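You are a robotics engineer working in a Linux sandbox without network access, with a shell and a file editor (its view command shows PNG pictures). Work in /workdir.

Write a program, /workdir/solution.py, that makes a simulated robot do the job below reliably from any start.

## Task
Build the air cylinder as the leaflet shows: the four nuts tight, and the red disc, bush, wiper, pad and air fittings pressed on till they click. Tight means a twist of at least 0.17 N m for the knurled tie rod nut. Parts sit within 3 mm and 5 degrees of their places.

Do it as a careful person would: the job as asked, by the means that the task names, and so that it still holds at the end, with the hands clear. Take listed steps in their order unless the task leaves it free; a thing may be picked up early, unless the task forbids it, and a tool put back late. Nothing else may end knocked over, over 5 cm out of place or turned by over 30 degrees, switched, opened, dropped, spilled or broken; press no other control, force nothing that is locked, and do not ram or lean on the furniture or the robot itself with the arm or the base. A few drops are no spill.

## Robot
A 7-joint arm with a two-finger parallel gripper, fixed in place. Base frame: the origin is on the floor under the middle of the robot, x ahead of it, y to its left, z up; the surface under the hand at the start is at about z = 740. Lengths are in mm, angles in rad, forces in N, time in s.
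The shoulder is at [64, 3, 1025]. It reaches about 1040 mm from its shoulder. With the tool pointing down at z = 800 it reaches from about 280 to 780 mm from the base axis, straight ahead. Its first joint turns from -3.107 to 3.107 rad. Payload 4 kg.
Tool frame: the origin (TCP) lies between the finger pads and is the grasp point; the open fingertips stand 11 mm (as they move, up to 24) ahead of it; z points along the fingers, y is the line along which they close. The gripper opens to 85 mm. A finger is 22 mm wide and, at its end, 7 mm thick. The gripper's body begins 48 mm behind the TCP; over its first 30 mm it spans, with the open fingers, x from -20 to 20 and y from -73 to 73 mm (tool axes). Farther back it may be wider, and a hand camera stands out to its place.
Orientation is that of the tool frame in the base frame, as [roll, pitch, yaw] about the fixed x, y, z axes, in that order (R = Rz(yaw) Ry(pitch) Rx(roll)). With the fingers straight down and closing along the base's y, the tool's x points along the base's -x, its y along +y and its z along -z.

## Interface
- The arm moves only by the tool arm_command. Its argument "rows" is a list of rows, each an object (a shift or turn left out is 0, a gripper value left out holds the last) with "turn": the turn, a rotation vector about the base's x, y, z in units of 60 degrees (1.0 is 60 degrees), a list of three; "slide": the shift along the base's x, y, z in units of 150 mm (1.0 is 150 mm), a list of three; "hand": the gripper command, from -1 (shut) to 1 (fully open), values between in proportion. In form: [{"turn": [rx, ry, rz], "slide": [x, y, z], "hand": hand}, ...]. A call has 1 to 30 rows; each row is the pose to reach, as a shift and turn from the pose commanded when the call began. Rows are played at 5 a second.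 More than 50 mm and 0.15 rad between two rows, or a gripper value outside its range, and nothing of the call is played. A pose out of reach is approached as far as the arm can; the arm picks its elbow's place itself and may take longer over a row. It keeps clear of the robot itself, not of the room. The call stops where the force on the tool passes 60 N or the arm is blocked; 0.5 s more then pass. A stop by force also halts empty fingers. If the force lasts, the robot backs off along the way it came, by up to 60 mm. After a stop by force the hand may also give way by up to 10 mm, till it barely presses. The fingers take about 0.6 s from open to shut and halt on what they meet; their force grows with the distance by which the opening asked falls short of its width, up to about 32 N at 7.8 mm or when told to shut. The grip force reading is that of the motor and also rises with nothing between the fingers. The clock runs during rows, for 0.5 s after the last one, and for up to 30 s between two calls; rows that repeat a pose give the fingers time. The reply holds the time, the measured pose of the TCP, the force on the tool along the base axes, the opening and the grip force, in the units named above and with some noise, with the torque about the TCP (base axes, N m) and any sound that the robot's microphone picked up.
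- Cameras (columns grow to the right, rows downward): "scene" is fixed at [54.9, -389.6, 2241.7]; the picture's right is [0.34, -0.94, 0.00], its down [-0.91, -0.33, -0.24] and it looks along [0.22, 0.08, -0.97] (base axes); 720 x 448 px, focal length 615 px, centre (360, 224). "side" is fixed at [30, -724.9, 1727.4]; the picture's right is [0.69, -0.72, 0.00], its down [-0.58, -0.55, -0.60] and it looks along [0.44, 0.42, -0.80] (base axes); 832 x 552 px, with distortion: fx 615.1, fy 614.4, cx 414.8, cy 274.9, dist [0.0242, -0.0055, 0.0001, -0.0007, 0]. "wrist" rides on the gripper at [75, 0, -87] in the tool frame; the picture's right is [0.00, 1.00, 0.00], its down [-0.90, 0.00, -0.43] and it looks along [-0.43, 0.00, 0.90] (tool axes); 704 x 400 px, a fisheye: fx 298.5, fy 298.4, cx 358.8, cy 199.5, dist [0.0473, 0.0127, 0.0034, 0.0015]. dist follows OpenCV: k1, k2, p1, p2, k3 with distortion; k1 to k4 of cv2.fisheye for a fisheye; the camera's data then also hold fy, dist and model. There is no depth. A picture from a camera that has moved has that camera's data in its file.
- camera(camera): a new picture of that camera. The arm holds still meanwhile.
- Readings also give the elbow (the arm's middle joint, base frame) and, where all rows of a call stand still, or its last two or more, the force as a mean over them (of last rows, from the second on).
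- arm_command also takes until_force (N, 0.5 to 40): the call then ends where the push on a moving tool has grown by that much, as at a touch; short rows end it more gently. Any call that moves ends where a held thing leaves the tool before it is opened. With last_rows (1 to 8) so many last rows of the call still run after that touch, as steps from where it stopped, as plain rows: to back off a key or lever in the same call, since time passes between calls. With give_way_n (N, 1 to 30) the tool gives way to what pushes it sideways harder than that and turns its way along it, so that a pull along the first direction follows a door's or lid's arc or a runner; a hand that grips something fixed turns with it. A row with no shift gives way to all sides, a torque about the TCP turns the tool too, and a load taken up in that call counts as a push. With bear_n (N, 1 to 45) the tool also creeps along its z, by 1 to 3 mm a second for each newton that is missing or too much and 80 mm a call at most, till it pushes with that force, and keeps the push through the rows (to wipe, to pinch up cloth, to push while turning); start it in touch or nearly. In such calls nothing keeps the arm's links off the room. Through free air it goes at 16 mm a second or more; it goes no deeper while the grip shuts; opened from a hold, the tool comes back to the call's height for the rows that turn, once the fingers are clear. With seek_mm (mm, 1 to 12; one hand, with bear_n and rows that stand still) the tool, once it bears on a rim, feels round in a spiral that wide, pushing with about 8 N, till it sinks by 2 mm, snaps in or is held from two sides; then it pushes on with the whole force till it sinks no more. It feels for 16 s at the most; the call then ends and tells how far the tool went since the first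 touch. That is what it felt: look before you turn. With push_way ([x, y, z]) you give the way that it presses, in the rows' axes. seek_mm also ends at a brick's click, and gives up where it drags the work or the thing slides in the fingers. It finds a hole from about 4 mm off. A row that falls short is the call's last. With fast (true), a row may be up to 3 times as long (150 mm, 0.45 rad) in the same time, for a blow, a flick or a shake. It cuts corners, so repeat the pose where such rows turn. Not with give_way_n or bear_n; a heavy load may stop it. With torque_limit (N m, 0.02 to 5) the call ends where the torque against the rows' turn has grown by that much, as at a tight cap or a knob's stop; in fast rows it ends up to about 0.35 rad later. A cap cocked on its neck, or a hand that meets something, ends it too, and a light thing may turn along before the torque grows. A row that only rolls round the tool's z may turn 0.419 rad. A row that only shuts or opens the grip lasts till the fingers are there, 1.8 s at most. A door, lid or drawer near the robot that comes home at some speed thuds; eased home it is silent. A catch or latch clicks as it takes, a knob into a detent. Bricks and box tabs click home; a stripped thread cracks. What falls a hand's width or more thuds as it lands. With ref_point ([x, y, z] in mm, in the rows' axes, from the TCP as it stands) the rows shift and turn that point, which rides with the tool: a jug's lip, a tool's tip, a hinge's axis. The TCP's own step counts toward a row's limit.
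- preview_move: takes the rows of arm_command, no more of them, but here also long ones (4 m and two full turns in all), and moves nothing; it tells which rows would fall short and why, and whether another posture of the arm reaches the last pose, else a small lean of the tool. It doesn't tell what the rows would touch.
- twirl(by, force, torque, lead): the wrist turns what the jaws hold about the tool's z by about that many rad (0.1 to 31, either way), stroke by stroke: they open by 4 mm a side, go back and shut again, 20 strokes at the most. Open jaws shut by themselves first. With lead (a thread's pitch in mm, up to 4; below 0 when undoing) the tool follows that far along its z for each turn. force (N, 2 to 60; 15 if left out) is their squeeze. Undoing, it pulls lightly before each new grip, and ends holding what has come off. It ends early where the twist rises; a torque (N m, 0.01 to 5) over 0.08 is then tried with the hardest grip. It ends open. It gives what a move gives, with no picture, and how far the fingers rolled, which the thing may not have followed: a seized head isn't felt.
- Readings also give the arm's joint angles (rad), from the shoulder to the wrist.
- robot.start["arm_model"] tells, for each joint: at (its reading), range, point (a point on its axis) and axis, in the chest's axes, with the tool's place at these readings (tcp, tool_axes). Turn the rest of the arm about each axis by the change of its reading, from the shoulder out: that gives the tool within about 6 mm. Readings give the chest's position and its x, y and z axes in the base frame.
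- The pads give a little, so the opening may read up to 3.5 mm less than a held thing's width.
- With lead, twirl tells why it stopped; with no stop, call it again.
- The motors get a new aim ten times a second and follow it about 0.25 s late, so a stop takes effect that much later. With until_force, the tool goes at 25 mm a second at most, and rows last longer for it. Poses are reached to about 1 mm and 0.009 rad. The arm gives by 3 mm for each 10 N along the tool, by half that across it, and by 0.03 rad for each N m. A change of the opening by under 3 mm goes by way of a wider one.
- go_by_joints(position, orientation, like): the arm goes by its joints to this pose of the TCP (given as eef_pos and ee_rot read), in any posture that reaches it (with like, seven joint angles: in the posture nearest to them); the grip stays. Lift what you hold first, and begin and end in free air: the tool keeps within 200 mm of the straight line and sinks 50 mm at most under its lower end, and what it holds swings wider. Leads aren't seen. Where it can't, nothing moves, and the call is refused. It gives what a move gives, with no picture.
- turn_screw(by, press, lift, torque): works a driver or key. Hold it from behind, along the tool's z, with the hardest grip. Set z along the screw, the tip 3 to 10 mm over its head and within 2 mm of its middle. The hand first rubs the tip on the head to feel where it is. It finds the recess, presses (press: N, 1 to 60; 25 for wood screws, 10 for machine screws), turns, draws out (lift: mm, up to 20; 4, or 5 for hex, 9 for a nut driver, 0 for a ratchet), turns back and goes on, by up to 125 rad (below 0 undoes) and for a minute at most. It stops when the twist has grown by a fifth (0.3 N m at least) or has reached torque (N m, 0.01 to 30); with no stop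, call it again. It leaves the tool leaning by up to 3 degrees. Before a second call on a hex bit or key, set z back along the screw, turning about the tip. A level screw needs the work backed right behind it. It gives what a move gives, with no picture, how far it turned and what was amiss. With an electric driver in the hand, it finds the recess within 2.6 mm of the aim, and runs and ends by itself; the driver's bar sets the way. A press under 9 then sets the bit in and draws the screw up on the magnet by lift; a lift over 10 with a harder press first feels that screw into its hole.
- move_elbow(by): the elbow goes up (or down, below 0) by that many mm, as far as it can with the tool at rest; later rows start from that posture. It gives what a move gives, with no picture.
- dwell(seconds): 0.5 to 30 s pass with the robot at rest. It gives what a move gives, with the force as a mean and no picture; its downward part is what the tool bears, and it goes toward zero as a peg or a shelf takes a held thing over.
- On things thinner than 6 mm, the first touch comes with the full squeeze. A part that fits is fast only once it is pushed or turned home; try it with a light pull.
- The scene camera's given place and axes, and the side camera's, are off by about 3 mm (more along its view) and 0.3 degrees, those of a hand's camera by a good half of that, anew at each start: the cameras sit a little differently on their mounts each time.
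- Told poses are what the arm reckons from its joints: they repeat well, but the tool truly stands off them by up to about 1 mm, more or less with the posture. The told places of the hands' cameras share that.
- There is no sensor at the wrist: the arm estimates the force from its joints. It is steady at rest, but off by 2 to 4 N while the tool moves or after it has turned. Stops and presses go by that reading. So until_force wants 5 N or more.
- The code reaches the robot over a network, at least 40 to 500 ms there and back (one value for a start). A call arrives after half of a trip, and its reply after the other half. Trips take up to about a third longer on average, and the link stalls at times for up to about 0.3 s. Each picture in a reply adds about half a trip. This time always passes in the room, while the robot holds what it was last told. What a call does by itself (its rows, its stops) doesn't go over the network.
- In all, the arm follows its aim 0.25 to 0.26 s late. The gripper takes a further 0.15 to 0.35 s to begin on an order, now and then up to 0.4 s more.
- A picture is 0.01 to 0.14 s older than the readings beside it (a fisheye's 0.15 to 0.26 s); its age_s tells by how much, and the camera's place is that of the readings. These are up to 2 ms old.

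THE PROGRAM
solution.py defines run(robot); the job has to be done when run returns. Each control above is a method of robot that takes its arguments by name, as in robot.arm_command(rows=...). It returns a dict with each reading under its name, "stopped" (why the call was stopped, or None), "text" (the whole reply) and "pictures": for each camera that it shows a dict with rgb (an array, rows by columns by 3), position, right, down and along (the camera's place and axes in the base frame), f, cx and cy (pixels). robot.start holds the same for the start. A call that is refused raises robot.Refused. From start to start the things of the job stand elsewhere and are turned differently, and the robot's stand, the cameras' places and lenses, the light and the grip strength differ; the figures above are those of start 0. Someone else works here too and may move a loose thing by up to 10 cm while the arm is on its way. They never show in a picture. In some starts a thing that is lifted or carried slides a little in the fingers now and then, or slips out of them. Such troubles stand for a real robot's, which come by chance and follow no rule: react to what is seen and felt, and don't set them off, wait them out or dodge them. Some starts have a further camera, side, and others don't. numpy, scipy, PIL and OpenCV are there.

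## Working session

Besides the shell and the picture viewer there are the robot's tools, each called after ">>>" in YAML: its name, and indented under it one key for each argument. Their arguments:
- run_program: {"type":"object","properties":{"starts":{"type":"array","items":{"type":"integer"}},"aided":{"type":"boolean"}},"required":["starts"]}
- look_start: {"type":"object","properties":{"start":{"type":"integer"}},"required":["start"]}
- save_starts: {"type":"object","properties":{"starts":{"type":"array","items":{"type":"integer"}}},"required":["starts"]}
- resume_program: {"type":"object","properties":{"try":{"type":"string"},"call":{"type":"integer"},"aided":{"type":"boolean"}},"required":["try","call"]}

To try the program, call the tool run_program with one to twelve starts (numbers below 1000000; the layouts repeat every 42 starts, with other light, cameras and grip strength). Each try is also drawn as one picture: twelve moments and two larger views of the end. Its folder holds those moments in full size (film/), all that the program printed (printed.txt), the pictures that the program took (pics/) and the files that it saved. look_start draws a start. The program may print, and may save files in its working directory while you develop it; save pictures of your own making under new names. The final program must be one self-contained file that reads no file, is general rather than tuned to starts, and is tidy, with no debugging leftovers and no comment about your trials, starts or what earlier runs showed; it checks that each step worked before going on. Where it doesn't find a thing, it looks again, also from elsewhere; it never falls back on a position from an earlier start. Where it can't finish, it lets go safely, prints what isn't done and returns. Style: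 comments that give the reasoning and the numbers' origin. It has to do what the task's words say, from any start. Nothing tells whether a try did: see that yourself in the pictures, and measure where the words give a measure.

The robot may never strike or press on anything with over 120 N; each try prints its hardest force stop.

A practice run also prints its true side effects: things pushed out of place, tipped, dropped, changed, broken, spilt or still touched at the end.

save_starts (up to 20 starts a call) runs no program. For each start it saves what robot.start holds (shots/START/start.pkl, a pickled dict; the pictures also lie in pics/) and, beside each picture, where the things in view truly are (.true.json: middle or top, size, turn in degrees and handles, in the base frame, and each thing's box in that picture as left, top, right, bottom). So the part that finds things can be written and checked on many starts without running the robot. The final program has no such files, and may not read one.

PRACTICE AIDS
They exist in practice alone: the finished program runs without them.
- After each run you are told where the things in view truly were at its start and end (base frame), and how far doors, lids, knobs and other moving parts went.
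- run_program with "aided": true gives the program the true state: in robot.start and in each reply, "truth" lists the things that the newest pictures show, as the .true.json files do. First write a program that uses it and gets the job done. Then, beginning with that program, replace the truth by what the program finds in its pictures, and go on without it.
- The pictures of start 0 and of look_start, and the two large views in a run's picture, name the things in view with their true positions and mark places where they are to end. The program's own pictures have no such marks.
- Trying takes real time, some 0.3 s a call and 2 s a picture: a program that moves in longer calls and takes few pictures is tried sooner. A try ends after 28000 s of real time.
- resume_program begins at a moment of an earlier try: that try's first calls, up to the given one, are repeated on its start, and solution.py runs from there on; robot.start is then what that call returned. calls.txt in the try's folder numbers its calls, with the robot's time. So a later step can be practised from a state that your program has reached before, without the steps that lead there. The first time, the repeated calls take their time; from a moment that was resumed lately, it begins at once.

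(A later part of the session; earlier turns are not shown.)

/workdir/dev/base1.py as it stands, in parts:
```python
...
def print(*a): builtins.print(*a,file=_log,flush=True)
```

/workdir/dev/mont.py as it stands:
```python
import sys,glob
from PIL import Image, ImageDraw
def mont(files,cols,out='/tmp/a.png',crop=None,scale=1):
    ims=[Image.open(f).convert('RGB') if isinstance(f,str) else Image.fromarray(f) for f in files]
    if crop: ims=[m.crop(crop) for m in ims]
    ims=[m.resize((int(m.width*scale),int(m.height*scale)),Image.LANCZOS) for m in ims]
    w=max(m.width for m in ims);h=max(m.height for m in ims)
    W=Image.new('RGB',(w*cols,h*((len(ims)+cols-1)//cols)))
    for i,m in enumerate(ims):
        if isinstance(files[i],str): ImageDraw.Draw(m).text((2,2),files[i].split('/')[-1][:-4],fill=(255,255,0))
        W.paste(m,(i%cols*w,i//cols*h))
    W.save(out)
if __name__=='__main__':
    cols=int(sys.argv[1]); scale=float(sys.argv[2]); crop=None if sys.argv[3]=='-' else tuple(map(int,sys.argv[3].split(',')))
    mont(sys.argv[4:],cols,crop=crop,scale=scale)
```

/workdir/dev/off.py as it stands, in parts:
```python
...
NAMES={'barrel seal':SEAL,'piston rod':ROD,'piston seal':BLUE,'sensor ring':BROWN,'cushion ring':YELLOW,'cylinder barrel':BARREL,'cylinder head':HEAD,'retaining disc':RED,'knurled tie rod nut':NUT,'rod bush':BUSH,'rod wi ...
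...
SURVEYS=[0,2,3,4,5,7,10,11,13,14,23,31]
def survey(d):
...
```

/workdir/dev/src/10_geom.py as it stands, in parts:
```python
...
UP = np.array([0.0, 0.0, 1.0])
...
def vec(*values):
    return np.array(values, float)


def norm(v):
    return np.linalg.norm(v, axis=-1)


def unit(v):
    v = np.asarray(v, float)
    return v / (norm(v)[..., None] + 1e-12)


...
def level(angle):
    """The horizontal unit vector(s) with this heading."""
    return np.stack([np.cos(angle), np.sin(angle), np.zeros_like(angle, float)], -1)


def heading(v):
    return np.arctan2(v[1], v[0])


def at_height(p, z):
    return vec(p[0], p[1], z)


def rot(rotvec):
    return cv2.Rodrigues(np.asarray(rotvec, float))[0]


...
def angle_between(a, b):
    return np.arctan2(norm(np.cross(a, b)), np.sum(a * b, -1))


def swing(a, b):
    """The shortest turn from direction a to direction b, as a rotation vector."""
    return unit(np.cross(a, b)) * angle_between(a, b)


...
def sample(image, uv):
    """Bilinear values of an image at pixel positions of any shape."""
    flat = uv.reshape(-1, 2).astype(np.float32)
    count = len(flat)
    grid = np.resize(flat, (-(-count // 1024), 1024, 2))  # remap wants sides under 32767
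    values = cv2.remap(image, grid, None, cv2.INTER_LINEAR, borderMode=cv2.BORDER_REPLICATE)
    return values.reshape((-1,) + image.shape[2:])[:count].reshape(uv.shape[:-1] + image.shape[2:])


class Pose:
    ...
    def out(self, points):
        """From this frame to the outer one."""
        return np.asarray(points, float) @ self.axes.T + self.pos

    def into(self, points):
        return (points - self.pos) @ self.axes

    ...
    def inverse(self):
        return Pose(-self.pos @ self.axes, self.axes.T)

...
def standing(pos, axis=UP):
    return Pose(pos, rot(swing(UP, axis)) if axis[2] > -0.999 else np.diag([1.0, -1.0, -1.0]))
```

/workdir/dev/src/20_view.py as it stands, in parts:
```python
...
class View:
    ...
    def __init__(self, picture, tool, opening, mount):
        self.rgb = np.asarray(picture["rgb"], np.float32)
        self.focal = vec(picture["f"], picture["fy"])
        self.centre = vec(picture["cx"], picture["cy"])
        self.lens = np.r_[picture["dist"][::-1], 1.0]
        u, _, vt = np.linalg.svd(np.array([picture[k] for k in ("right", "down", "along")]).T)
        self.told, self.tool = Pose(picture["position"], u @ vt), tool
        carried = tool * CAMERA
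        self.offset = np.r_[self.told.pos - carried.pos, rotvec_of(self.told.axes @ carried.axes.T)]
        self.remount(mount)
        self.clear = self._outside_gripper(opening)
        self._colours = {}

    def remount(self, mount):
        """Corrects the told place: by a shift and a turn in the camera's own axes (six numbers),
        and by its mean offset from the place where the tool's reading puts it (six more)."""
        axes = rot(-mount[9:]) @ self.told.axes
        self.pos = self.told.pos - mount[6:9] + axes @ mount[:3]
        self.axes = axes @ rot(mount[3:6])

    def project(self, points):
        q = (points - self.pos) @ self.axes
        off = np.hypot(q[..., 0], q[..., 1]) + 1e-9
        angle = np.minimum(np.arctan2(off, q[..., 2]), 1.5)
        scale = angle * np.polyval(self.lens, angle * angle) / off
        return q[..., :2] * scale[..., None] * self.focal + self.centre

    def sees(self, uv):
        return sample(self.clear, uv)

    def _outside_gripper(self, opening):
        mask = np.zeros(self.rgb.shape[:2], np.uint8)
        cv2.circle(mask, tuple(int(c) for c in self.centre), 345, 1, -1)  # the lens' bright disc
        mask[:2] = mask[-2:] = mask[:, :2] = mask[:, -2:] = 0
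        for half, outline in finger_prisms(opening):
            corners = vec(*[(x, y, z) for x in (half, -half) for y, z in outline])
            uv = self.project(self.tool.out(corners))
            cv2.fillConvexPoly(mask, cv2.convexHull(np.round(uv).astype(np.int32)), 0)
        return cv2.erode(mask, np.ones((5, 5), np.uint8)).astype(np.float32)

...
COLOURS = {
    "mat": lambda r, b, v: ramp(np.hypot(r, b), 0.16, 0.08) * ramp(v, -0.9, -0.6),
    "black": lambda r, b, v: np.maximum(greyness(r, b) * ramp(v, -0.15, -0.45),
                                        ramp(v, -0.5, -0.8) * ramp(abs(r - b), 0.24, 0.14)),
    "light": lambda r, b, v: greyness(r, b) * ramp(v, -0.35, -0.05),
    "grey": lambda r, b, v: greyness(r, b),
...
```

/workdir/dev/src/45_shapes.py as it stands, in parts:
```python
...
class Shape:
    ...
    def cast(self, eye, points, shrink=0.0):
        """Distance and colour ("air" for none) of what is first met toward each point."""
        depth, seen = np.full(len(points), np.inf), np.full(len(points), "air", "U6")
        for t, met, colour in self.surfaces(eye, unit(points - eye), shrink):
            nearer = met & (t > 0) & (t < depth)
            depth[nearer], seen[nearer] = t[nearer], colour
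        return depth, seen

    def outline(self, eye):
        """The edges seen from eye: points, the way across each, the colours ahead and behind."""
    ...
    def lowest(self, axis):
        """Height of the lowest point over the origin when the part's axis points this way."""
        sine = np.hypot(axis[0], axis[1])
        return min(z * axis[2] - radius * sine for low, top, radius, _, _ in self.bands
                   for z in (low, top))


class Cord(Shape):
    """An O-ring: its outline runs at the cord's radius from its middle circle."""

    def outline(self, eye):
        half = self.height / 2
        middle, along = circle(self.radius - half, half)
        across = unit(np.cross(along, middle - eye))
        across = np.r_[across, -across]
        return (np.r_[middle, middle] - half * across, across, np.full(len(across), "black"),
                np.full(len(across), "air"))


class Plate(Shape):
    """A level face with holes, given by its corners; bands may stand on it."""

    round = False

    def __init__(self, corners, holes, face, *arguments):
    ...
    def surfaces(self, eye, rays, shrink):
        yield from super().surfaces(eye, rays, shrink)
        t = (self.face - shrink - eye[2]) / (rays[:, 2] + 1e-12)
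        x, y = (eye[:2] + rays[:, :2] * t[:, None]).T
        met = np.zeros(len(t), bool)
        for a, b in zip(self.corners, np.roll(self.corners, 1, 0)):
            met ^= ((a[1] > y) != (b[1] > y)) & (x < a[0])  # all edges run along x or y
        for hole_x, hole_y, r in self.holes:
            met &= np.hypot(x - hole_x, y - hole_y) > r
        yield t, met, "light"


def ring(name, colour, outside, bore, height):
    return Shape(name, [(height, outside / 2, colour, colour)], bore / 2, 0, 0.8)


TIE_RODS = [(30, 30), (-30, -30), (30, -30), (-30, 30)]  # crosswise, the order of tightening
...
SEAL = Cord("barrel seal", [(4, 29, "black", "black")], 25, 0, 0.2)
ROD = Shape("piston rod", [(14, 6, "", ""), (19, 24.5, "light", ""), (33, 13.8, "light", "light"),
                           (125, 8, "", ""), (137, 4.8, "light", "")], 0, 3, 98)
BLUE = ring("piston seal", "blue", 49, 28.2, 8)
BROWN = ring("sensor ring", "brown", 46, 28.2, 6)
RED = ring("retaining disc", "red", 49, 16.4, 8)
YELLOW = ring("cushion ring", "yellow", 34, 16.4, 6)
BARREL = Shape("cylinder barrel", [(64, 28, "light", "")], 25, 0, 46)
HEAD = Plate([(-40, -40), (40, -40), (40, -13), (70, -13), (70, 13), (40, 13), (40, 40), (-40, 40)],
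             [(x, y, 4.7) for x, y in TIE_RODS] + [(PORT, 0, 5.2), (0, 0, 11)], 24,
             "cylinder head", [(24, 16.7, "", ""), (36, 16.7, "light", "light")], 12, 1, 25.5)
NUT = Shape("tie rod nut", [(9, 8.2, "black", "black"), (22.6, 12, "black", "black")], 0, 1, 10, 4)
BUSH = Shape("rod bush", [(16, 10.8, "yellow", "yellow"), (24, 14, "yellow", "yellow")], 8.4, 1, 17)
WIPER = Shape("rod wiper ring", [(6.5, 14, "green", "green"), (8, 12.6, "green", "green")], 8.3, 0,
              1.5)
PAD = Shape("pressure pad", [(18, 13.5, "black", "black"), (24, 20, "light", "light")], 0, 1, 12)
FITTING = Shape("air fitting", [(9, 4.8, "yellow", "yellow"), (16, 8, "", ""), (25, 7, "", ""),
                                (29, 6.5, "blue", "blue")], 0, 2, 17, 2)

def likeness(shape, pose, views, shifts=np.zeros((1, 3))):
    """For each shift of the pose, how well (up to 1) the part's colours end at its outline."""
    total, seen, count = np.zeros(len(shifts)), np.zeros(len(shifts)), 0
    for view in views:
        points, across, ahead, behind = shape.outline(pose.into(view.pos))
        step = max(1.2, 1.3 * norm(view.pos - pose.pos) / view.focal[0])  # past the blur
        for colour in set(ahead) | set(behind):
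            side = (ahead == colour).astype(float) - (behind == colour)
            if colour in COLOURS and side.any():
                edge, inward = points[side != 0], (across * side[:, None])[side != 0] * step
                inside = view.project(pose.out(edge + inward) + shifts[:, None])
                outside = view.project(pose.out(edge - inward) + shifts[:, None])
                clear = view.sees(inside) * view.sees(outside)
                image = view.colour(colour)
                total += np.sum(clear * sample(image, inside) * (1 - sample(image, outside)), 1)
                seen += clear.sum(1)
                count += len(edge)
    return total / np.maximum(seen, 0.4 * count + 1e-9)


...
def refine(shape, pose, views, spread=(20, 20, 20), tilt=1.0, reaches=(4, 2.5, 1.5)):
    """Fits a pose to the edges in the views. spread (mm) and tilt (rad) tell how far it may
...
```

View /tmp/a.png

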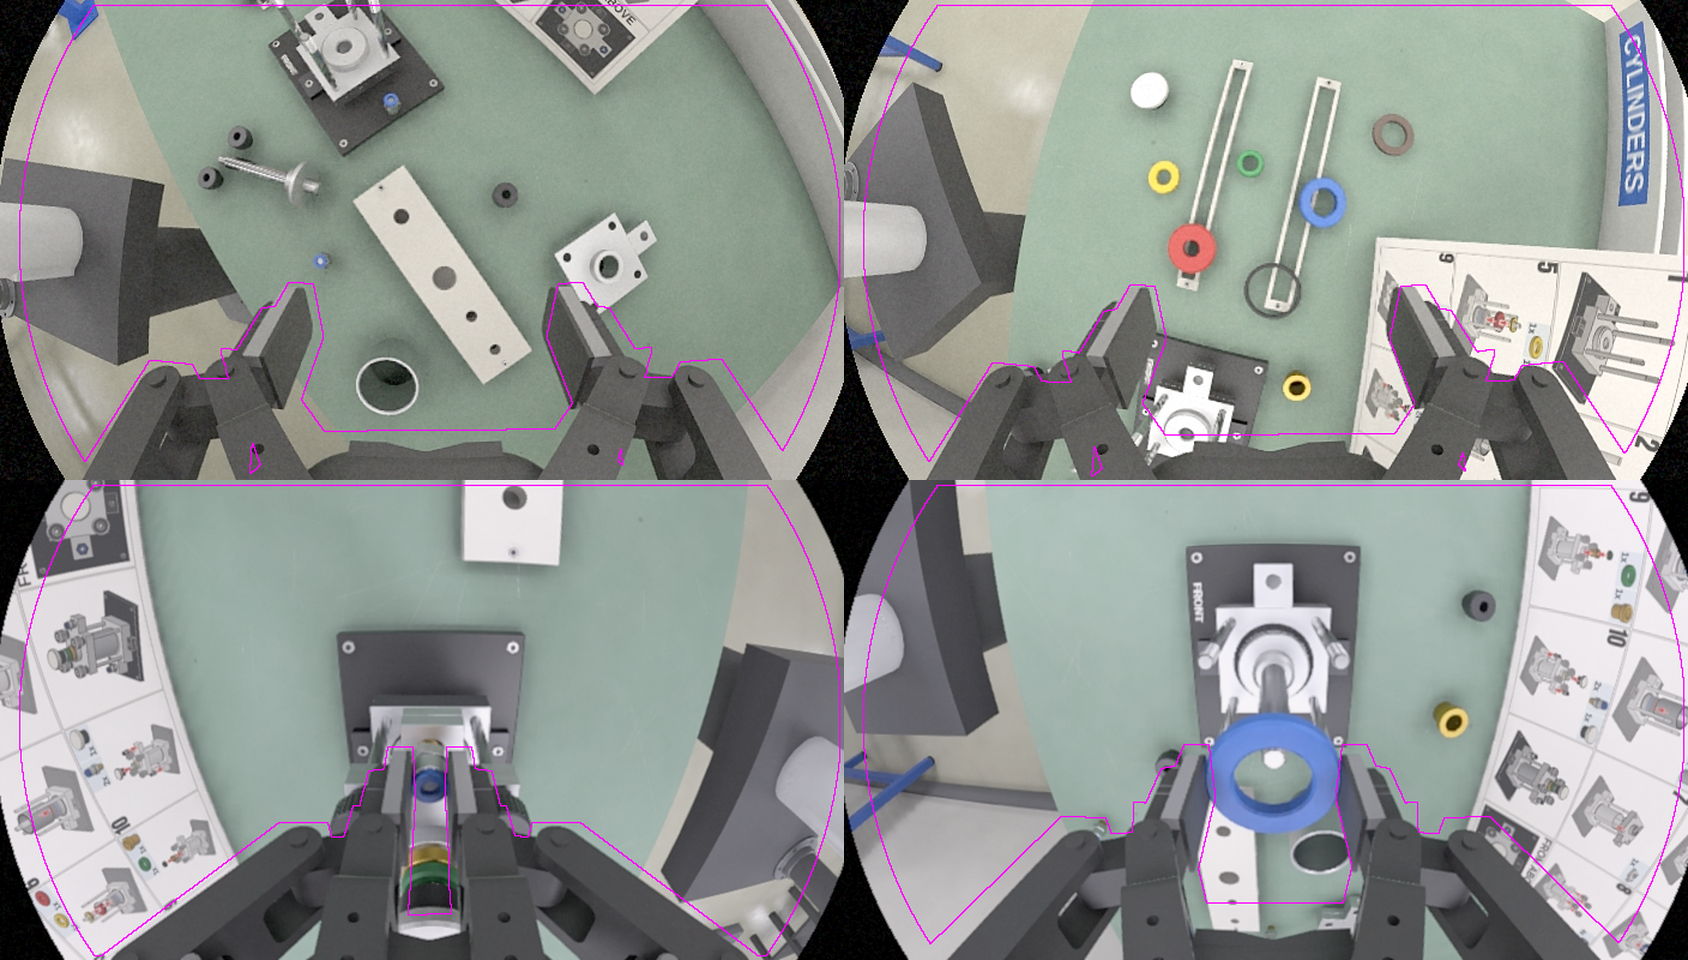

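```bash
cd /workdir/dev; python - <<'E'
s=open('src/20_view.py').read()
s=s.replace('''        self.remount(mount)
        self.clear = self._outside_gripper(opening)
''','''        self.pos, self.axes = carried.pos, carried.axes
        self.clear = self._outside_gripper(opening)
        self.remount(mount)
''')
s=s.replace('''        return cv2.erode(mask, np.ones((5, 5), np.uint8)).astype(np.float32)''','''        mask = cv2.morphologyEx(mask, cv2.MORPH_OPEN, np.ones((15, 15), np.uint8))  # chinks
        return cv2.erode(mask, np.ones((7, 7), np.uint8)).astype(np.float32)''')
open('src/20_view.py','w').write(s)
E
git -C /workdir status >/dev/null 2>&1 || echo nogit
mv src/40_fixture.py src/55_fixture.py
cat > src/50_chart.py <<'E'
# ---------------------------------------------------------------------------------------------
# Charts of the bench, and finding things in them
# ---------------------------------------------------------------------------------------------

class Chart:
    """The views laid together into plans of the bench, one per colour and height."""

    RES = 2.0  # mm per cell; the finest thing to be found, the barrel's rim, is 3 mm wide

    def __init__(self, views, frame, half):
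        self.views, self.frame = views, frame
        spans = [np.arange(-h, h + 1, self.RES) for h in half]
        self.points = frame.out(np.stack(np.meshgrid(*spans, [0.0], indexing="ij"), -1)[:, :, 0])
        self._looks, self._plans = {}, {}

    def _look(self, view, z):
        """The cells that a view shows at under 60 degrees, their pixels and their weights."""
        steep = (view.pos[2] - self.frame.pos[2] - z) / norm(self.points + UP * z - view.pos)
        cells = steep > 0.5
        uv = view.project(self.points[cells] + UP * z).astype(np.float32)
        return cells, uv, (view.sees(uv) * (2 * steep[cells]) ** 14).astype(np.float32)

    def plan(self, colour, z):
        if z not in self._looks:
            self._looks[z] = [self._look(view, z) for view in self.views]
        if (colour, z) not in self._plans:
            total, weights = np.zeros((2,) + self.points.shape[:2], np.float32)
            for view, (cells, uv, weight) in zip(self.views, self._looks[z]):
                total[cells] += weight * sample(view.colour(colour), uv)
                weights[cells] += weight
            self._plans[colour, z] = total / (weights + 0.01)
        return self._plans[colour, z]

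    def match(self, pattern, size, z, yaw):
        """Per cell, how well (up to 1) a pattern fits there. pattern maps points within size of
        its origin to a list of (colour, where it is, where it is not)."""
        span = np.arange(-int(size / self.RES), int(size / self.RES) + 1) * self.RES
        points = np.stack(np.meshgrid(span, span, [0.0], indexing="ij"), -1).reshape(-1, 3)
        layers = pattern(points @ rot(UP * yaw))
        return sum(cv2.filter2D(self.plan(colour, z), -1,
                                (on / on.sum() - off / off.sum()).reshape(len(span), -1),
                                borderType=cv2.BORDER_CONSTANT)
                   for colour, on, off in layers) / len(layers)

    def best(self, pattern, size, z, yaws, where=True):
        """The score and the pose of the best fit of a pattern."""
        found = []
        for yaw in yaws:
            score = self.match(pattern, size, z, yaw) * where
            cell = np.unravel_index(score.argmax(), score.shape)
            found.append((score[cell], Pose(self.points[cell], self.frame.axes @ rot(UP * yaw))))
        return max(found, key=lambda fit: fit[0])


def within(points, half_x, half_y, centre=(0, 0)):
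    return (abs(points[..., 0] - centre[0]) < half_x) & (abs(points[..., 1] - centre[1]) < half_y)


def fixture_pattern(p):
    base = within(p, 40, 40) | within(p, 13, 15, (0, 55))
    plate = within(p, 64, 84)
    return [("black", plate & ~base, within(p, 80, 100) & ~plate), ("light", base, plate & ~base)]


def rail_pattern(p):
    frame = within(p, 12, 123) & ~within(p, 7, 111)
    return [("light", frame, within(p, 19, 135) & ~frame)]


def block_pattern(p):
    return [("light", within(p, 30, 112), within(p, 38, 124) & ~within(p, 30, 112))]


def leaflet_pattern(p):
    """Its lower edge, along y, with the bench's mat before it and past its ends."""
    sheet = within(p, 6, 212, (6, 0))
    return [("mat", within(p, 12, 240) & ~sheet, sheet)]


E
cat > /tmp/t.py <<'E'
exec(open('off.py').read())
ims=[]
for n in SURVEYS:
    V,T=survey(n); t0=time.time()
    c=Chart(V,Pose([400,0,740]),(450,800))
    s,F=c.best(fixture_pattern,130,16,np.arange(-1.2,1.21,0.1))
    y=heading(F.axes[:,0]); s,F=Chart(V,F,(150,150)).best(fixture_pattern,130,12,np.arange(-.1,.11,0.02))
    VV=sorted(V,key=lambda v:norm(v.pos-F.pos))[:3]
    o=[n,'%.2f'%s,F.pos[:2],'%.2f'%heading(F.axes[:,0]),'r',round(norm(F.pos[:2]-[60,0]))]
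    c=Chart(V,F*Pose([100,0,0]),(400,700)); P=F.into(c.points)
    for pat,size,z,yaws,w in ((rail_pattern,140,8,[-.04,-.02,0,.02,.04],P[...,0]>15),(rail_pattern,140,8,[-.04,-.02,0,.02,.04],P[...,0]<15),(block_pattern,135,22,[-.04,-.02,0,.02,.04],within(P,150,500)),(leaflet_pattern,245,4,np.arange(-.4,.41,.025),within(P,150,300,(250,0)))):
        s,p=c.best(pat,size,z,yaws,w); p=F.inverse()*p; o+=['|%.2f'%s,p.pos[:2].round(),'%.2f'%heading(p.axes[:,0])]
    print(*o,'%.1fs'%(time.time()-t0))
    if n in (0,11,4):
        sl=np.s_[20:290,130:620]
        ims+=[(255*np.stack([c.plan(k,z)[sl] for k,z in ks],-1)[::-1,::-1]).astype(np.uint8) for ks in ((('light',22),('mat',22),('black',22)),(('brown',8),('green',8),('blue',8)),(('light',64),('grey',16),('yellow',16)))]
mont(ims,3,scale=1.3)
E
python /tmp/t.py
```

```text
nogitTraceback (most recent call last):
  File "/tmp/t.py", line 7, in <module>
    y=heading(F.axes[:,0]); s,F=Chart(V,F,(150,150)).best(fixture_pattern,130,12,np.arange(-.1,.11,0.02))
                                ~~~~~~~~~~~~~~~~~~~~~~~~~^^^^^^^^^^^^^^^^^^^^^^^^^^^^^^^^^^^^^^^^^^^^^^^^
  File "/workdir/dev/src/50_chart.py", line 49, in best
    score = self.match(pattern, size, z, yaw) * where
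            ~~~~~~~~~~^^^^^^^^^^^^^^^^^^^^^^^
  File "/workdir/dev/src/50_chart.py", line 40, in match
    return sum(cv2.filter2D(self.plan(colour, z), -1,
           ~~~^^^^^^^^^^^^^^^^^^^^^^^^^^^^^^^^^^^^^^^
                            (on / on.sum() - off / off.sum()).reshape(len(span), -1),
                            ^^^^^^^^^^^^^^^^^^^^^^^^^^^^^^^^^^^^^^^^^^^^^^^^^^^^^^^^^
                            borderType=cv2.BORDER_CONSTANT)
                            ^^^^^^^^^^^^^^^^^^^^^^^^^^^^^^^
               for colour, on, off in layers) / len(layers)
               ^^^^^^^^^^^^^^^^^^^^^^^^^^^^^^
  File "/workdir/dev/src/50_chart.py", line 40, in <genexpr>
    return sum(cv2.filter2D(self.plan(colour, z), -1,
                            ~~~~~~~~~^^^^^^^^^^^
  File "/workdir/dev/src/50_chart.py", line 25, in plan
    self._looks[z] = [self._look(view, z) for view in self.views]
                      ~~~~~~~~~~^^^^^^^^^
  File "/workdir/dev/src/50_chart.py", line 21, in _look
    return cells, uv, (view.sees(uv) * (2 * steep[cells]) ** 14).astype(np.float32)
                       ~~~~~~~~~^^^^
  File "/workdir/dev/src/20_view.py", line 61, in sees
    return sample(self.clear, uv)
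  File "/workdir/dev/src/10_geom.py", line 77, in sample
    values = cv2.remap(image, grid, None, cv2.INTER_LINEAR, borderMode=cv2.BORDER_REPLICATE)
cv2.error: OpenCV(4.12.0) /io/opencv/modules/imgproc/src/imgwarp.cpp:1703: error: (-215:Assertion failed) !_map1.empty() in function 'remap'
```

```bash
cd /workdir/dev; sed -i 's/grid = np.resize(flat, (-(-count \/\/ 1024), 1024, 2))/grid = np.resize(flat, (count \/\/ 1024 + 1, 1024, 2))/' src/10_geom.py; python /tmp/t.py
```

```text
0 0.76 [ 462. -198.] 0.02 r 448 |0.54 [ 64. 264.] -0.02 |0.57 [-30. 262.] -0.02 |0.76 [ -56. -244.] -0.02 |0.93 [196.  48.] 0.08 4.8s
2 0.79 [538. 256.] 0.78 r 542 |0.59 [ 58. 266.] 0.02 |0.65 [-38. 266.] 0.00 |0.71 [ -48. -246.] 0.02 |0.89 [188. -54.] -0.05 3.3s
3 0.75 [ 458. -148.] 0.02 r 425 |0.61 [ 68. 262.] -0.02 |0.57 [-28. 262.] -0.02 |0.75 [ -52. -246.] -0.02 |0.94 [204.  56.] 0.08 3.7s
4 0.79 [466. 394.] 0.78 r 566 |0.55 [ 60. 264.] -0.02 |0.68 [-36. 264.] 0.00 |0.80 [ -48. -244.] 0.02 |0.93 [192.  62.] -0.12 4.1s
5 0.70 [458.   2.] 0.06 r 398 |0.51 [ 76. 260.] -0.04 |0.61 [-18. 264.] -0.04 |0.75 [ -62. -242.] -0.04 |0.93 [200. -12.] 0.13 3.5s
7 0.80 [538. 252.] 0.78 r 540 |0.57 [ 60. 266.] 0.02 |0.58 [-34. 264.] 0.00 |0.75 [ -50. -244.] 0.02 |0.89 [178. -58.] 0.18 3.3s
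10 0.79 [ 508. -150.] 0.02 r 472 |0.61 [ 66. 264.] -0.02 |0.58 [-28. 266.] -0.02 |0.79 [ -54. -242.] -0.02 |0.93 [178. -96.] -0.07 3.3s
11 0.79 [ 324. -394.] -0.78 r 474 |0.54 [ 60. 264.] -0.02 |0.70 [-34. 264.] -0.00 |0.83 [ -52. -242.] -0.02 |0.92 [172.  26.] 0.15 3.2s
13 0.78 [502. 290.] 0.78 r 529 |0.61 [ 58. 266.] 0.02 |0.65 [-36. 264.] 0.00 |0.72 [ -48. -244.] 0.02 |0.92 [218.  40.] 0.08 4.3s
14 0.79 [464. 398.] 0.78 r 567 |0.58 [ 56. 264.] 0.02 |0.63 [-38. 262.] 0.00 |0.78 [ -48. -244.] 0.02 |0.82 [208.  82.] -0.20 3.3s
23 0.78 [508. -98.] 0.02 r 459 |0.61 [ 64. 262.] -0.02 |0.56 [-30. 264.] -0.02 |0.77 [ -52. -244.] -0.02 |0.90 [198.  -8.] 0.08 3.5s
31 0.78 [466.57 395.39] 0.78 r 567 |0.56 [ 60. 264.] 0.02 |0.67 [-36. 262.] 0.00 |0.79 [ -48. -246.] 0.02 |0.92 [208.  48.] -0.10 3.4s
```

View /tmp/a.png

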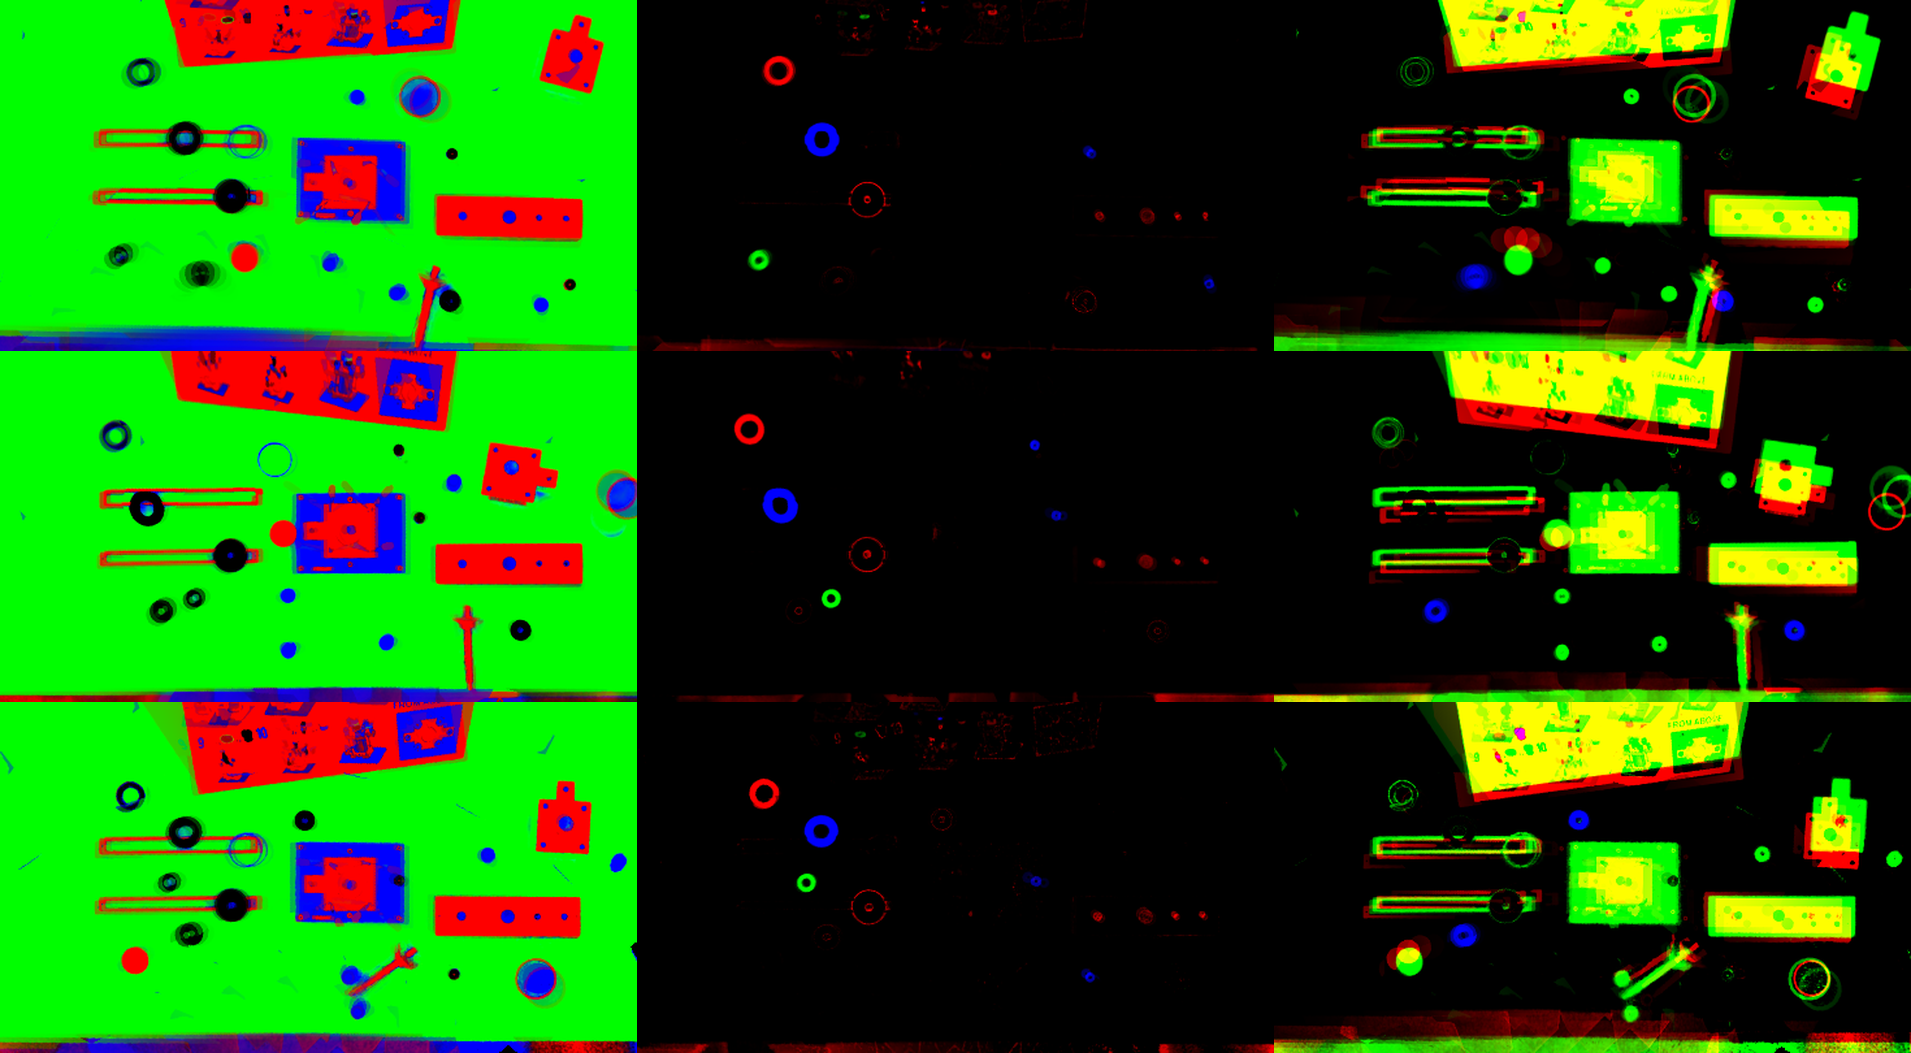

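```bash
cd /workdir/dev
python - <<'E'
s=open('src/10_geom.py').read()
s+='''class Solid:
    """A box, or a cylinder where only one half width is given, from low to top along its z."""

    def __init__(self, pose, halves, low, top):
        self.pose = pose * Pose(UP * (low + top) / 2)
        self.half = vec(*halves, (top - low) / 2)

    def gap(self, points):
        """Distance of points from its surface; below 0 inside."""
        p = abs(self.pose.into(points))
        if len(self.half) == 2:
            p = np.stack([np.hypot(p[..., 0], p[..., 1]), p[..., 2]], -1)
        p -= self.half
        return norm(np.maximum(p, 0)) + np.minimum(p.max(-1), 0)


def gap_to(solids, points):
    return np.min([solid.gap(points) for solid in solids] + [np.full(points.shape[:-1], 99.0)], 0)


'''
open('src/10_geom.py','w').write(s)
s=open('src/45_shapes.py').read()
s=s.replace('''                   for z in (low, top))

''','''                   for z in (low, top))

    def resting(self, spot, axis=UP):
        """The pose with this axis in which its middle is over spot and it rests at that height."""
        return standing(at_height(spot - axis * self.height / 2, spot[2] - self.lowest(axis)), axis)

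    def attitudes(self):
        """Its axis in each way that it can rest: upright, on its side, on its head."""
        if self.flat or not self.round:
            return [UP]
        weight = np.average([(low + top) / 2 for low, top, *_ in self.bands], weights=[
            (top - low) * (r * r - self.bore ** 2) for low, top, r, _, _ in self.bands])
        lying = min((vec(np.sin(a), 0, np.cos(a)) for a in np.radians(np.arange(65, 106))),
                    key=lambda axis: weight * axis[2] - self.lowest(axis))
        return [UP, lying] + [-UP] * (self.height < 40)

    def solids(self, pose):
        return [Solid(pose, [radius], low, top) for low, top, radius, _, _ in self.bands]

''',1)
s=s.replace('''        yield t, met, "light"
''','''        yield t, met, "light"

    def solids(self, pose):
        return super().solids(pose) + [Solid(pose, (40, 40), 6, self.face),
                                       Solid(pose * Pose([55, 0, 0]), (15, 13), 6, self.face)]
''')
s=s.replace('''def likeness(''','''def seen_outline(shape, pose, view):
    """A part's outline in a view. Lying, its polished sides mirror the light ceiling."""
    points, across, *sides = shape.outline(pose.into(view.pos))
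    if abs(pose.axis[2]) < 0.5:
        sides = [np.where(side == "", "light", side) for side in sides]
    return points, across, *sides


def likeness(''')
s=s.replace("behind = shape.outline(pose.into(view.pos))","behind = seen_outline(shape, pose, view)")
open('src/45_shapes.py','w').write(s)
s=open('src/50_chart.py').read()
s=s.replace('''        return cells, uv, (view.sees(uv) * (2 * steep[cells]) ** 14).astype(np.float32)''','''        clear = sample(cv2.erode(view.clear, np.ones((13, 13), np.uint8)), uv)
        return cells, uv, (clear * (2 * steep[cells]) ** 14).astype(np.float32)''')
s+='''def part_pattern(shape, pose):
    """How a part at this pose looks from far above."""
    def pattern(p):
        seen = shape.cast(pose.into(UP * 1e4), pose.into(p))[1]
        seen = seen.reshape(int(len(p) ** 0.5), -1)
        if abs(pose.axis[2]) < 0.5:
            seen[seen == ""] = "light"
        return [(colour, seen == colour, (seen != colour) & (seen != "")
                 & ndimage.binary_dilation(seen == colour, iterations=3))
                for colour in COLOURS if np.sum(seen == colour) > 8]
    return pattern


def sightings(chart, shape, axis, where):
    """Rough poses at which the chart shows something like the part resting with this axis."""
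    pose = shape.resting(np.zeros(3), axis)
    low, top, radius, _, _ = max(shape.bands[::-1], key=lambda band: band[2] * bool(band[3]))
    lying = abs(axis[2]) < 0.5
    z = 24 if shape is HEAD else (pose.out(UP * shape.height / 2)[2] if lying else
                                  max(pose.out(UP * low)[2], pose.out(UP * top)[2]))
    z = min((8, 16, 24, 64), key=lambda h: abs(h - z - 0.1))  # few heights, so plans are shared
    count = 1 if shape.round and not lying else 48 if shape in (HEAD, ROD) else 16
    yaws = np.arange(count) * 2 * np.pi / count
    size = 80 if shape is HEAD else np.hypot(shape.radius, lying * shape.height / 2) + 8
    scores = np.array([chart.match(part_pattern(shape, pose), size, z, yaw) for yaw in yaws])
    score = scores.max(0) * where
    peaks = np.argwhere((score == ndimage.maximum_filter(score, 9)) & (score > 0.2))
    peaks = sorted(map(tuple, peaks), key=lambda cell: -score[cell])
    return [(score[cell], Pose(chart.points[cell], chart.frame.axes
                               @ rot(UP * yaws[scores[(..., *cell)].argmax()])) * pose)
            for cell in peaks]


'''
open('src/50_chart.py','w').write(s)
E
cat > src/60_bench.py <<'E'
# ---------------------------------------------------------------------------------------------
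# What is where on the bench
# ---------------------------------------------------------------------------------------------

# Large parts first: what lies inside one of them (a dark bore, say) is not a nut.
PARTS = [HEAD, BARREL, PAD, ROD, RED, BLUE, BROWN, BUSH, YELLOW, WIPER, SEAL, NUT, FITTING]


class Item:
    """A loose part: its pose, how well that fits, and the views that showed it."""

    def __init__(self, shape, pose, views):
        self.shape, self.pose, self.views = shape, pose, views
        self.score = likeness(shape, pose, views)[0]
        self.middle = pose.out(UP * shape.height / 2)
        self.solids = shape.solids(pose)


def best_views(views, point, count=3):
    """The nearest views that show the point and its surroundings."""
    around = point + 15 * level(np.arange(4) * np.pi / 2)
    showing = [view for view in views if view.sees(view.project(around)).min() > 0.5]
    return sorted(showing, key=lambda view: norm(view.pos - point))[:count]


class Bench:
    """The fixed things, as solids, and the loose parts."""

    def __init__(self, fixture, views):
        self.fixture, self.z, self.items = fixture, fixture.pos[2], []
        chart = self.chart(views)
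        cells = fixture.into(chart.points)
        # Rails and block are screwed on square to the fixture; the leaflet's stand is not.
        rail = chart.best(rail_pattern, 140, 8, [0])[1]
        other = chart.best(rail_pattern, 140, 8, [0], abs(rail.into(chart.points)[..., 0]) > 40)[1]
        block = chart.best(block_pattern, 135, 24, [0], within(cells, 150, 500))[1]
        self.leaflet = chart.best(leaflet_pattern, 245, 4, np.arange(-0.45, 0.46, 0.025),
                                  within(cells, 130, 300, (220, 0)))[1]
        self.low = [Solid(rail, (12, 124), 0, 8), Solid(other, (12, 124), 0, 8),
                    Solid(block, (30, 113), 0, 22), Solid(fixture, (64, 84), 0, 10),
                    Solid(fixture, (60, 13), 0, 22), Solid(fixture, (40, 40), 0, 32),
                    Solid(fixture * Pose([0, 55, 0]), (13, 15), 0, 32)]
        # The sheet leans back by half a radian and stands 260 mm high.
        self.tall = [Solid(self.leaflet * Pose([0, 0, 0], rot([0, 0.46, 0])) * Pose([27, 0, 0]),
                           (30, 222), 0, 310)]
        self.tall += [Solid(fixture * Pose([x, y, 0]), [4], 0, 131) for x, y in TIE_RODS]
        self.mat = self._mat_outline(chart)

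    def _mat_outline(self, chart):
        labels, _ = ndimage.label(ndimage.binary_opening(chart.plan("mat", 4) > 0.7, iterations=4))
        mat = labels == np.bincount(labels[labels > 0]).argmax()
        corners = self.fixture.into(chart.points[mat])
        return np.percentile(corners, 0.05, 0), np.percentile(corners, 99.95, 0)

    def chart(self, views, centre=None, half=(360, 720)):
        centre = self.fixture.out([60, 0, 0]) if centre is None else at_height(centre, self.z)
        return Chart(views, Pose(centre, rot(UP * heading(self.fixture.axes[:, 0]))), half)

    def open_mat(self, points, margin=0.0):
        """Whether points are over the mat and not behind the leaflet, whose drawings mislead."""
        p, q = self.fixture.into(points)[..., :2], self.leaflet.into(points)
        return (np.all((p > self.mat[0][:2] + margin) & (p < self.mat[1][:2] - margin), -1)
                & ~((q[..., 0] > -margin) & (abs(q[..., 1]) < 215 + margin)))

    def floor(self, point):
        """The spot under a point at which a thing would rest."""
        tops = [2 * solid.half[2] for solid in self.low
                if solid.gap(at_height(point, self.z + 4)) < 0]
        return at_height(point, self.z + max(tops, default=0))

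    def solids(self, but=None):
        return self.low + self.tall + [s for i in self.items if i is not but for s in i.solids]

    def fit(self, shape, pose, views):
        """The item at about this pose. Rings may lie on a rail or lean on its edge."""
        middle = pose.out(UP * shape.height / 2)
        spot = at_height(middle, self.z)
        guesses = [pose, Pose(pose.pos + UP * (self.floor(middle)[2] - pose.pos[2]
                                               - shape.lowest(pose.axis)), pose.axes)]
        if shape.flat and gap_to(self.low, spot + UP * 4) < shape.radius + 3:
            guesses += [shape.resting(spot, unit(UP + level(a) * rise / shape.radius))
                        for a in np.arange(8) * np.pi / 4 + heading(self.fixture.axes[:, 0])
                        for rise in (4.5, 7.5)]
        elif shape is HEAD or abs(pose.axis[2]) < 0.5:
            guesses += [Pose(middle, rot(UP * a)) * Pose(-middle) * guesses[1]
                        for a in np.arange(-2, 3) * (0.03 if shape in (HEAD, ROD) else 0.1)]
        shifts = vec(*[(x, y, 0) for x in range(-3, 4) for y in range(-3, 4)]) * 1.3
        scores = np.array([likeness(shape, guess, views, shifts) for guess in guesses])
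        guess, shift = np.unravel_index(scores.argmax(), scores.shape)
        pose = refine(shape, Pose(shifts[shift]) * guesses[guess], views, (5, 5, 2), 0.1)
        return Item(shape, self.at_rest(shape, pose, views), views)

    def at_rest(self, shape, pose, views):
        """A part that stands about square on its floor does so exactly, which sharpens the fit."""
        axis = UP * np.sign(pose.axis[2])
        middle = pose.out(UP * shape.height / 2)
        exact = shape.resting(self.floor(middle), axis)
        if (angle_between(axis, pose.axis) > (0.09 if shape.flat else 0.2)
                or abs(exact.out(UP * shape.height / 2)[2] - middle[2]) > 4):
            return pose
        exact.axes = rot(swing(pose.axis, axis)) @ pose.axes
        return refine(shape, exact, views, (5, 5, 0.05), 0.0005, (2.5, 1.5))

    def find(self, chart, shape, count):
        """Adds up to count parts of this shape from the chart; those that stand as they should
        are by far the most usual, so other attitudes are only tried where those don't convince."""
        where, found = self.open_mat(chart.points), []
        taken = self.solids()
        for axis in shape.attitudes():
            tried = 0
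            for score, pose in sightings(chart, shape, axis, where):
                middle = pose.out(UP * shape.height / 2)
                views = best_views(chart.views, middle)
                pose = Pose(UP * (self.floor(middle)[2] - self.z)) * pose
                if views and is_free(shape, pose, taken) and self.may_be_loose(shape, middle):
                    item = self.fit(shape, pose, views)
                    found.append((item.score + 0.5 * score, item))
                    tried += 1
                if tried > count + 2 or sum(merit > 1.05 for merit, _ in found) >= count:
                    break
            if sum(merit > 1.05 for merit, _ in found) >= count:
                break
        added = []
        log('   find', shape.name, ' '.join('%.2f/%.2f@%d,%d,%d' % (m, i.score, *i.middle[:2], np.degrees(np.arccos(min(1,i.pose.axis[2])))) for m, i in sorted(found, key=lambda f: -f[0])[:count + 2]))  # DEV
        for merit, item in sorted(found, key=lambda fit: -fit[0]):
            if merit > 0.55 and len(added) < count and is_free(shape, item.pose, self.solids()):
                added.append(item)
                self.items.append(item)
        return added

    def may_be_loose(self, shape, point):
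        """Not on the cylinder itself, and not in the block's dark holes."""
        return not (within(self.fixture.into(point), 44, 44) or self.floor(point)[2] > self.z + 15)


def is_free(shape, pose, solids):
    return gap_to(solids, pose.out(np.outer([0.2, 0.5, 0.9], UP * shape.height))).min() > 0


E
cat > det.py <<'E'
exec(open('/workdir/dev/off.py').read())
M6=vec(0.6,0.5,-1.2,-0.0023,0.0017,0.001)
def check(b,T,n):
    out=[]
    for it in b.items:
        c=it.middle+(it.pose.axes[:,0]*15 if it.shape is HEAD else 0)
        t=min([t for t in T if NAMES.get(t['name']) is it.shape],key=lambda t:norm(t['centre']-c)); e=c-t['centre']; tl=np.degrees(angle_between(it.pose.axis,UP))
        if (norm(e)>2.5 or abs(tl-t['tilt'])>3 or it.score<0.5) and not (it.shape is FITTING and norm(e)>30 and it.score>.6): out.append('%s e=%s tilt %.0f/%d s=%.2f'%(it.shape.name,e.round(1),tl,t['tilt'],it.score))
    print(n,len(b.items),'; '.join(out))
for n in [int(a) for a in sys.argv[2:]] or SURVEYS:
    V,T=survey(n); t0=time.time(); m=np.r_[M6,np.mean([v.offset for v in V],0)]
    for v in V: v.remount(m)
    s,F=Chart(V,Pose([400,0,740]),(450,800)).best(fixture_pattern,130,16,np.arange(-1.2,1.21,0.1))
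    F=Pose(F.pos,rot(UP*round(heading(F.axes[:,0])/np.pi*4)*np.pi/4))
    b=Bench(F,V); c=b.chart(V); t1=time.time()
    log=print if sys.argv[1]=='v' else (lambda *a: print(n,*a) if a[1] in sys.argv[1].split(',') else None)
    for s in PARTS: b.find(c,s,s.count)
    check(b,T,'%d (%.0f+%.0fs)'%(n,t1-t0,time.time()-t1))
E
python det.py v 11 2>&1 | tail -20
```

```text
   find cylinder head 1.32/0.95@153,-689,0
   find cylinder barrel 1.35/0.99@16,-497,0
   find pressure pad 1.31/0.90@472,-76,0
   find piston rod 0.58/0.22@475,-72,0 0.54/0.30@186,-328,100 0.54/0.28@382,-612,101
   find retaining disc 1.24/0.85@426,-240,0
   find piston seal 1.26/0.89@561,-270,16
   find sensor ring 1.37/0.95@666,-248,0
   find rod bush 0.90/0.62@441,-413,0 0.53/0.28@443,-415,179 0.36/0.21@435,-162,179
   find cushion ring 1.05/0.74@437,-161,0
   find rod wiper ring 1.21/0.86@521,-198,0
   find barrel seal 1.17/0.86@472,-319,10
   find tie rod nut 1.29/0.95@56,-714,0 1.27/0.87@205,-576,171 1.25/0.88@205,-576,0 1.24/0.90@57,-719,179 1.02/0.78@174,-263,0 0.92/0.64@171,-260,87
   find air fitting 1.36/0.96@111,-411,0 1.16/0.88@274,-452,0
11 (4+14s) 16 cylinder head e=[-0.4  3.1 -0. ] tilt 0/0 s=0.95; piston rod e=[285.1 260.8  52.5] tilt 0/99 s=0.22; sensor ring e=[-3.6  0.2 -0. ] tilt 0/0 s=0.95; tie rod nut e=[0.4 3.2 0.3] tilt 0/0 s=0.95; tie rod nut e=[-0.8  2.   6.5] tilt 171/0 s=0.87; tie rod nut e=[1.2 2.  1.5] tilt 94/0 s=0.51
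```

```bash
cd /workdir/dev; cat > /tmp/t.py <<'E'
exec(open('off.py').read())
ims=[]
for n,c in ((11,(190,-333,756)),(0,(268,-316,756)),(10,(590,-396,756)),(4,(467,140,756))):
    V,T=survey(n); v=best_views(V,vec(*c))[0]; u=v.project(vec(*c)).astype(int); sl=np.s_[max(u[1]-60,0):u[1]+60,u[0]-70:u[0]+70]
    ims+=[v.rgb[sl].astype(np.uint8),(255*np.stack([v.colour(k)[sl] for k in ('light','mat','black')],-1)).astype(np.uint8)]
mont(ims,4,scale=3)
E
python /tmp/t.py
```

```text
(no output)
```

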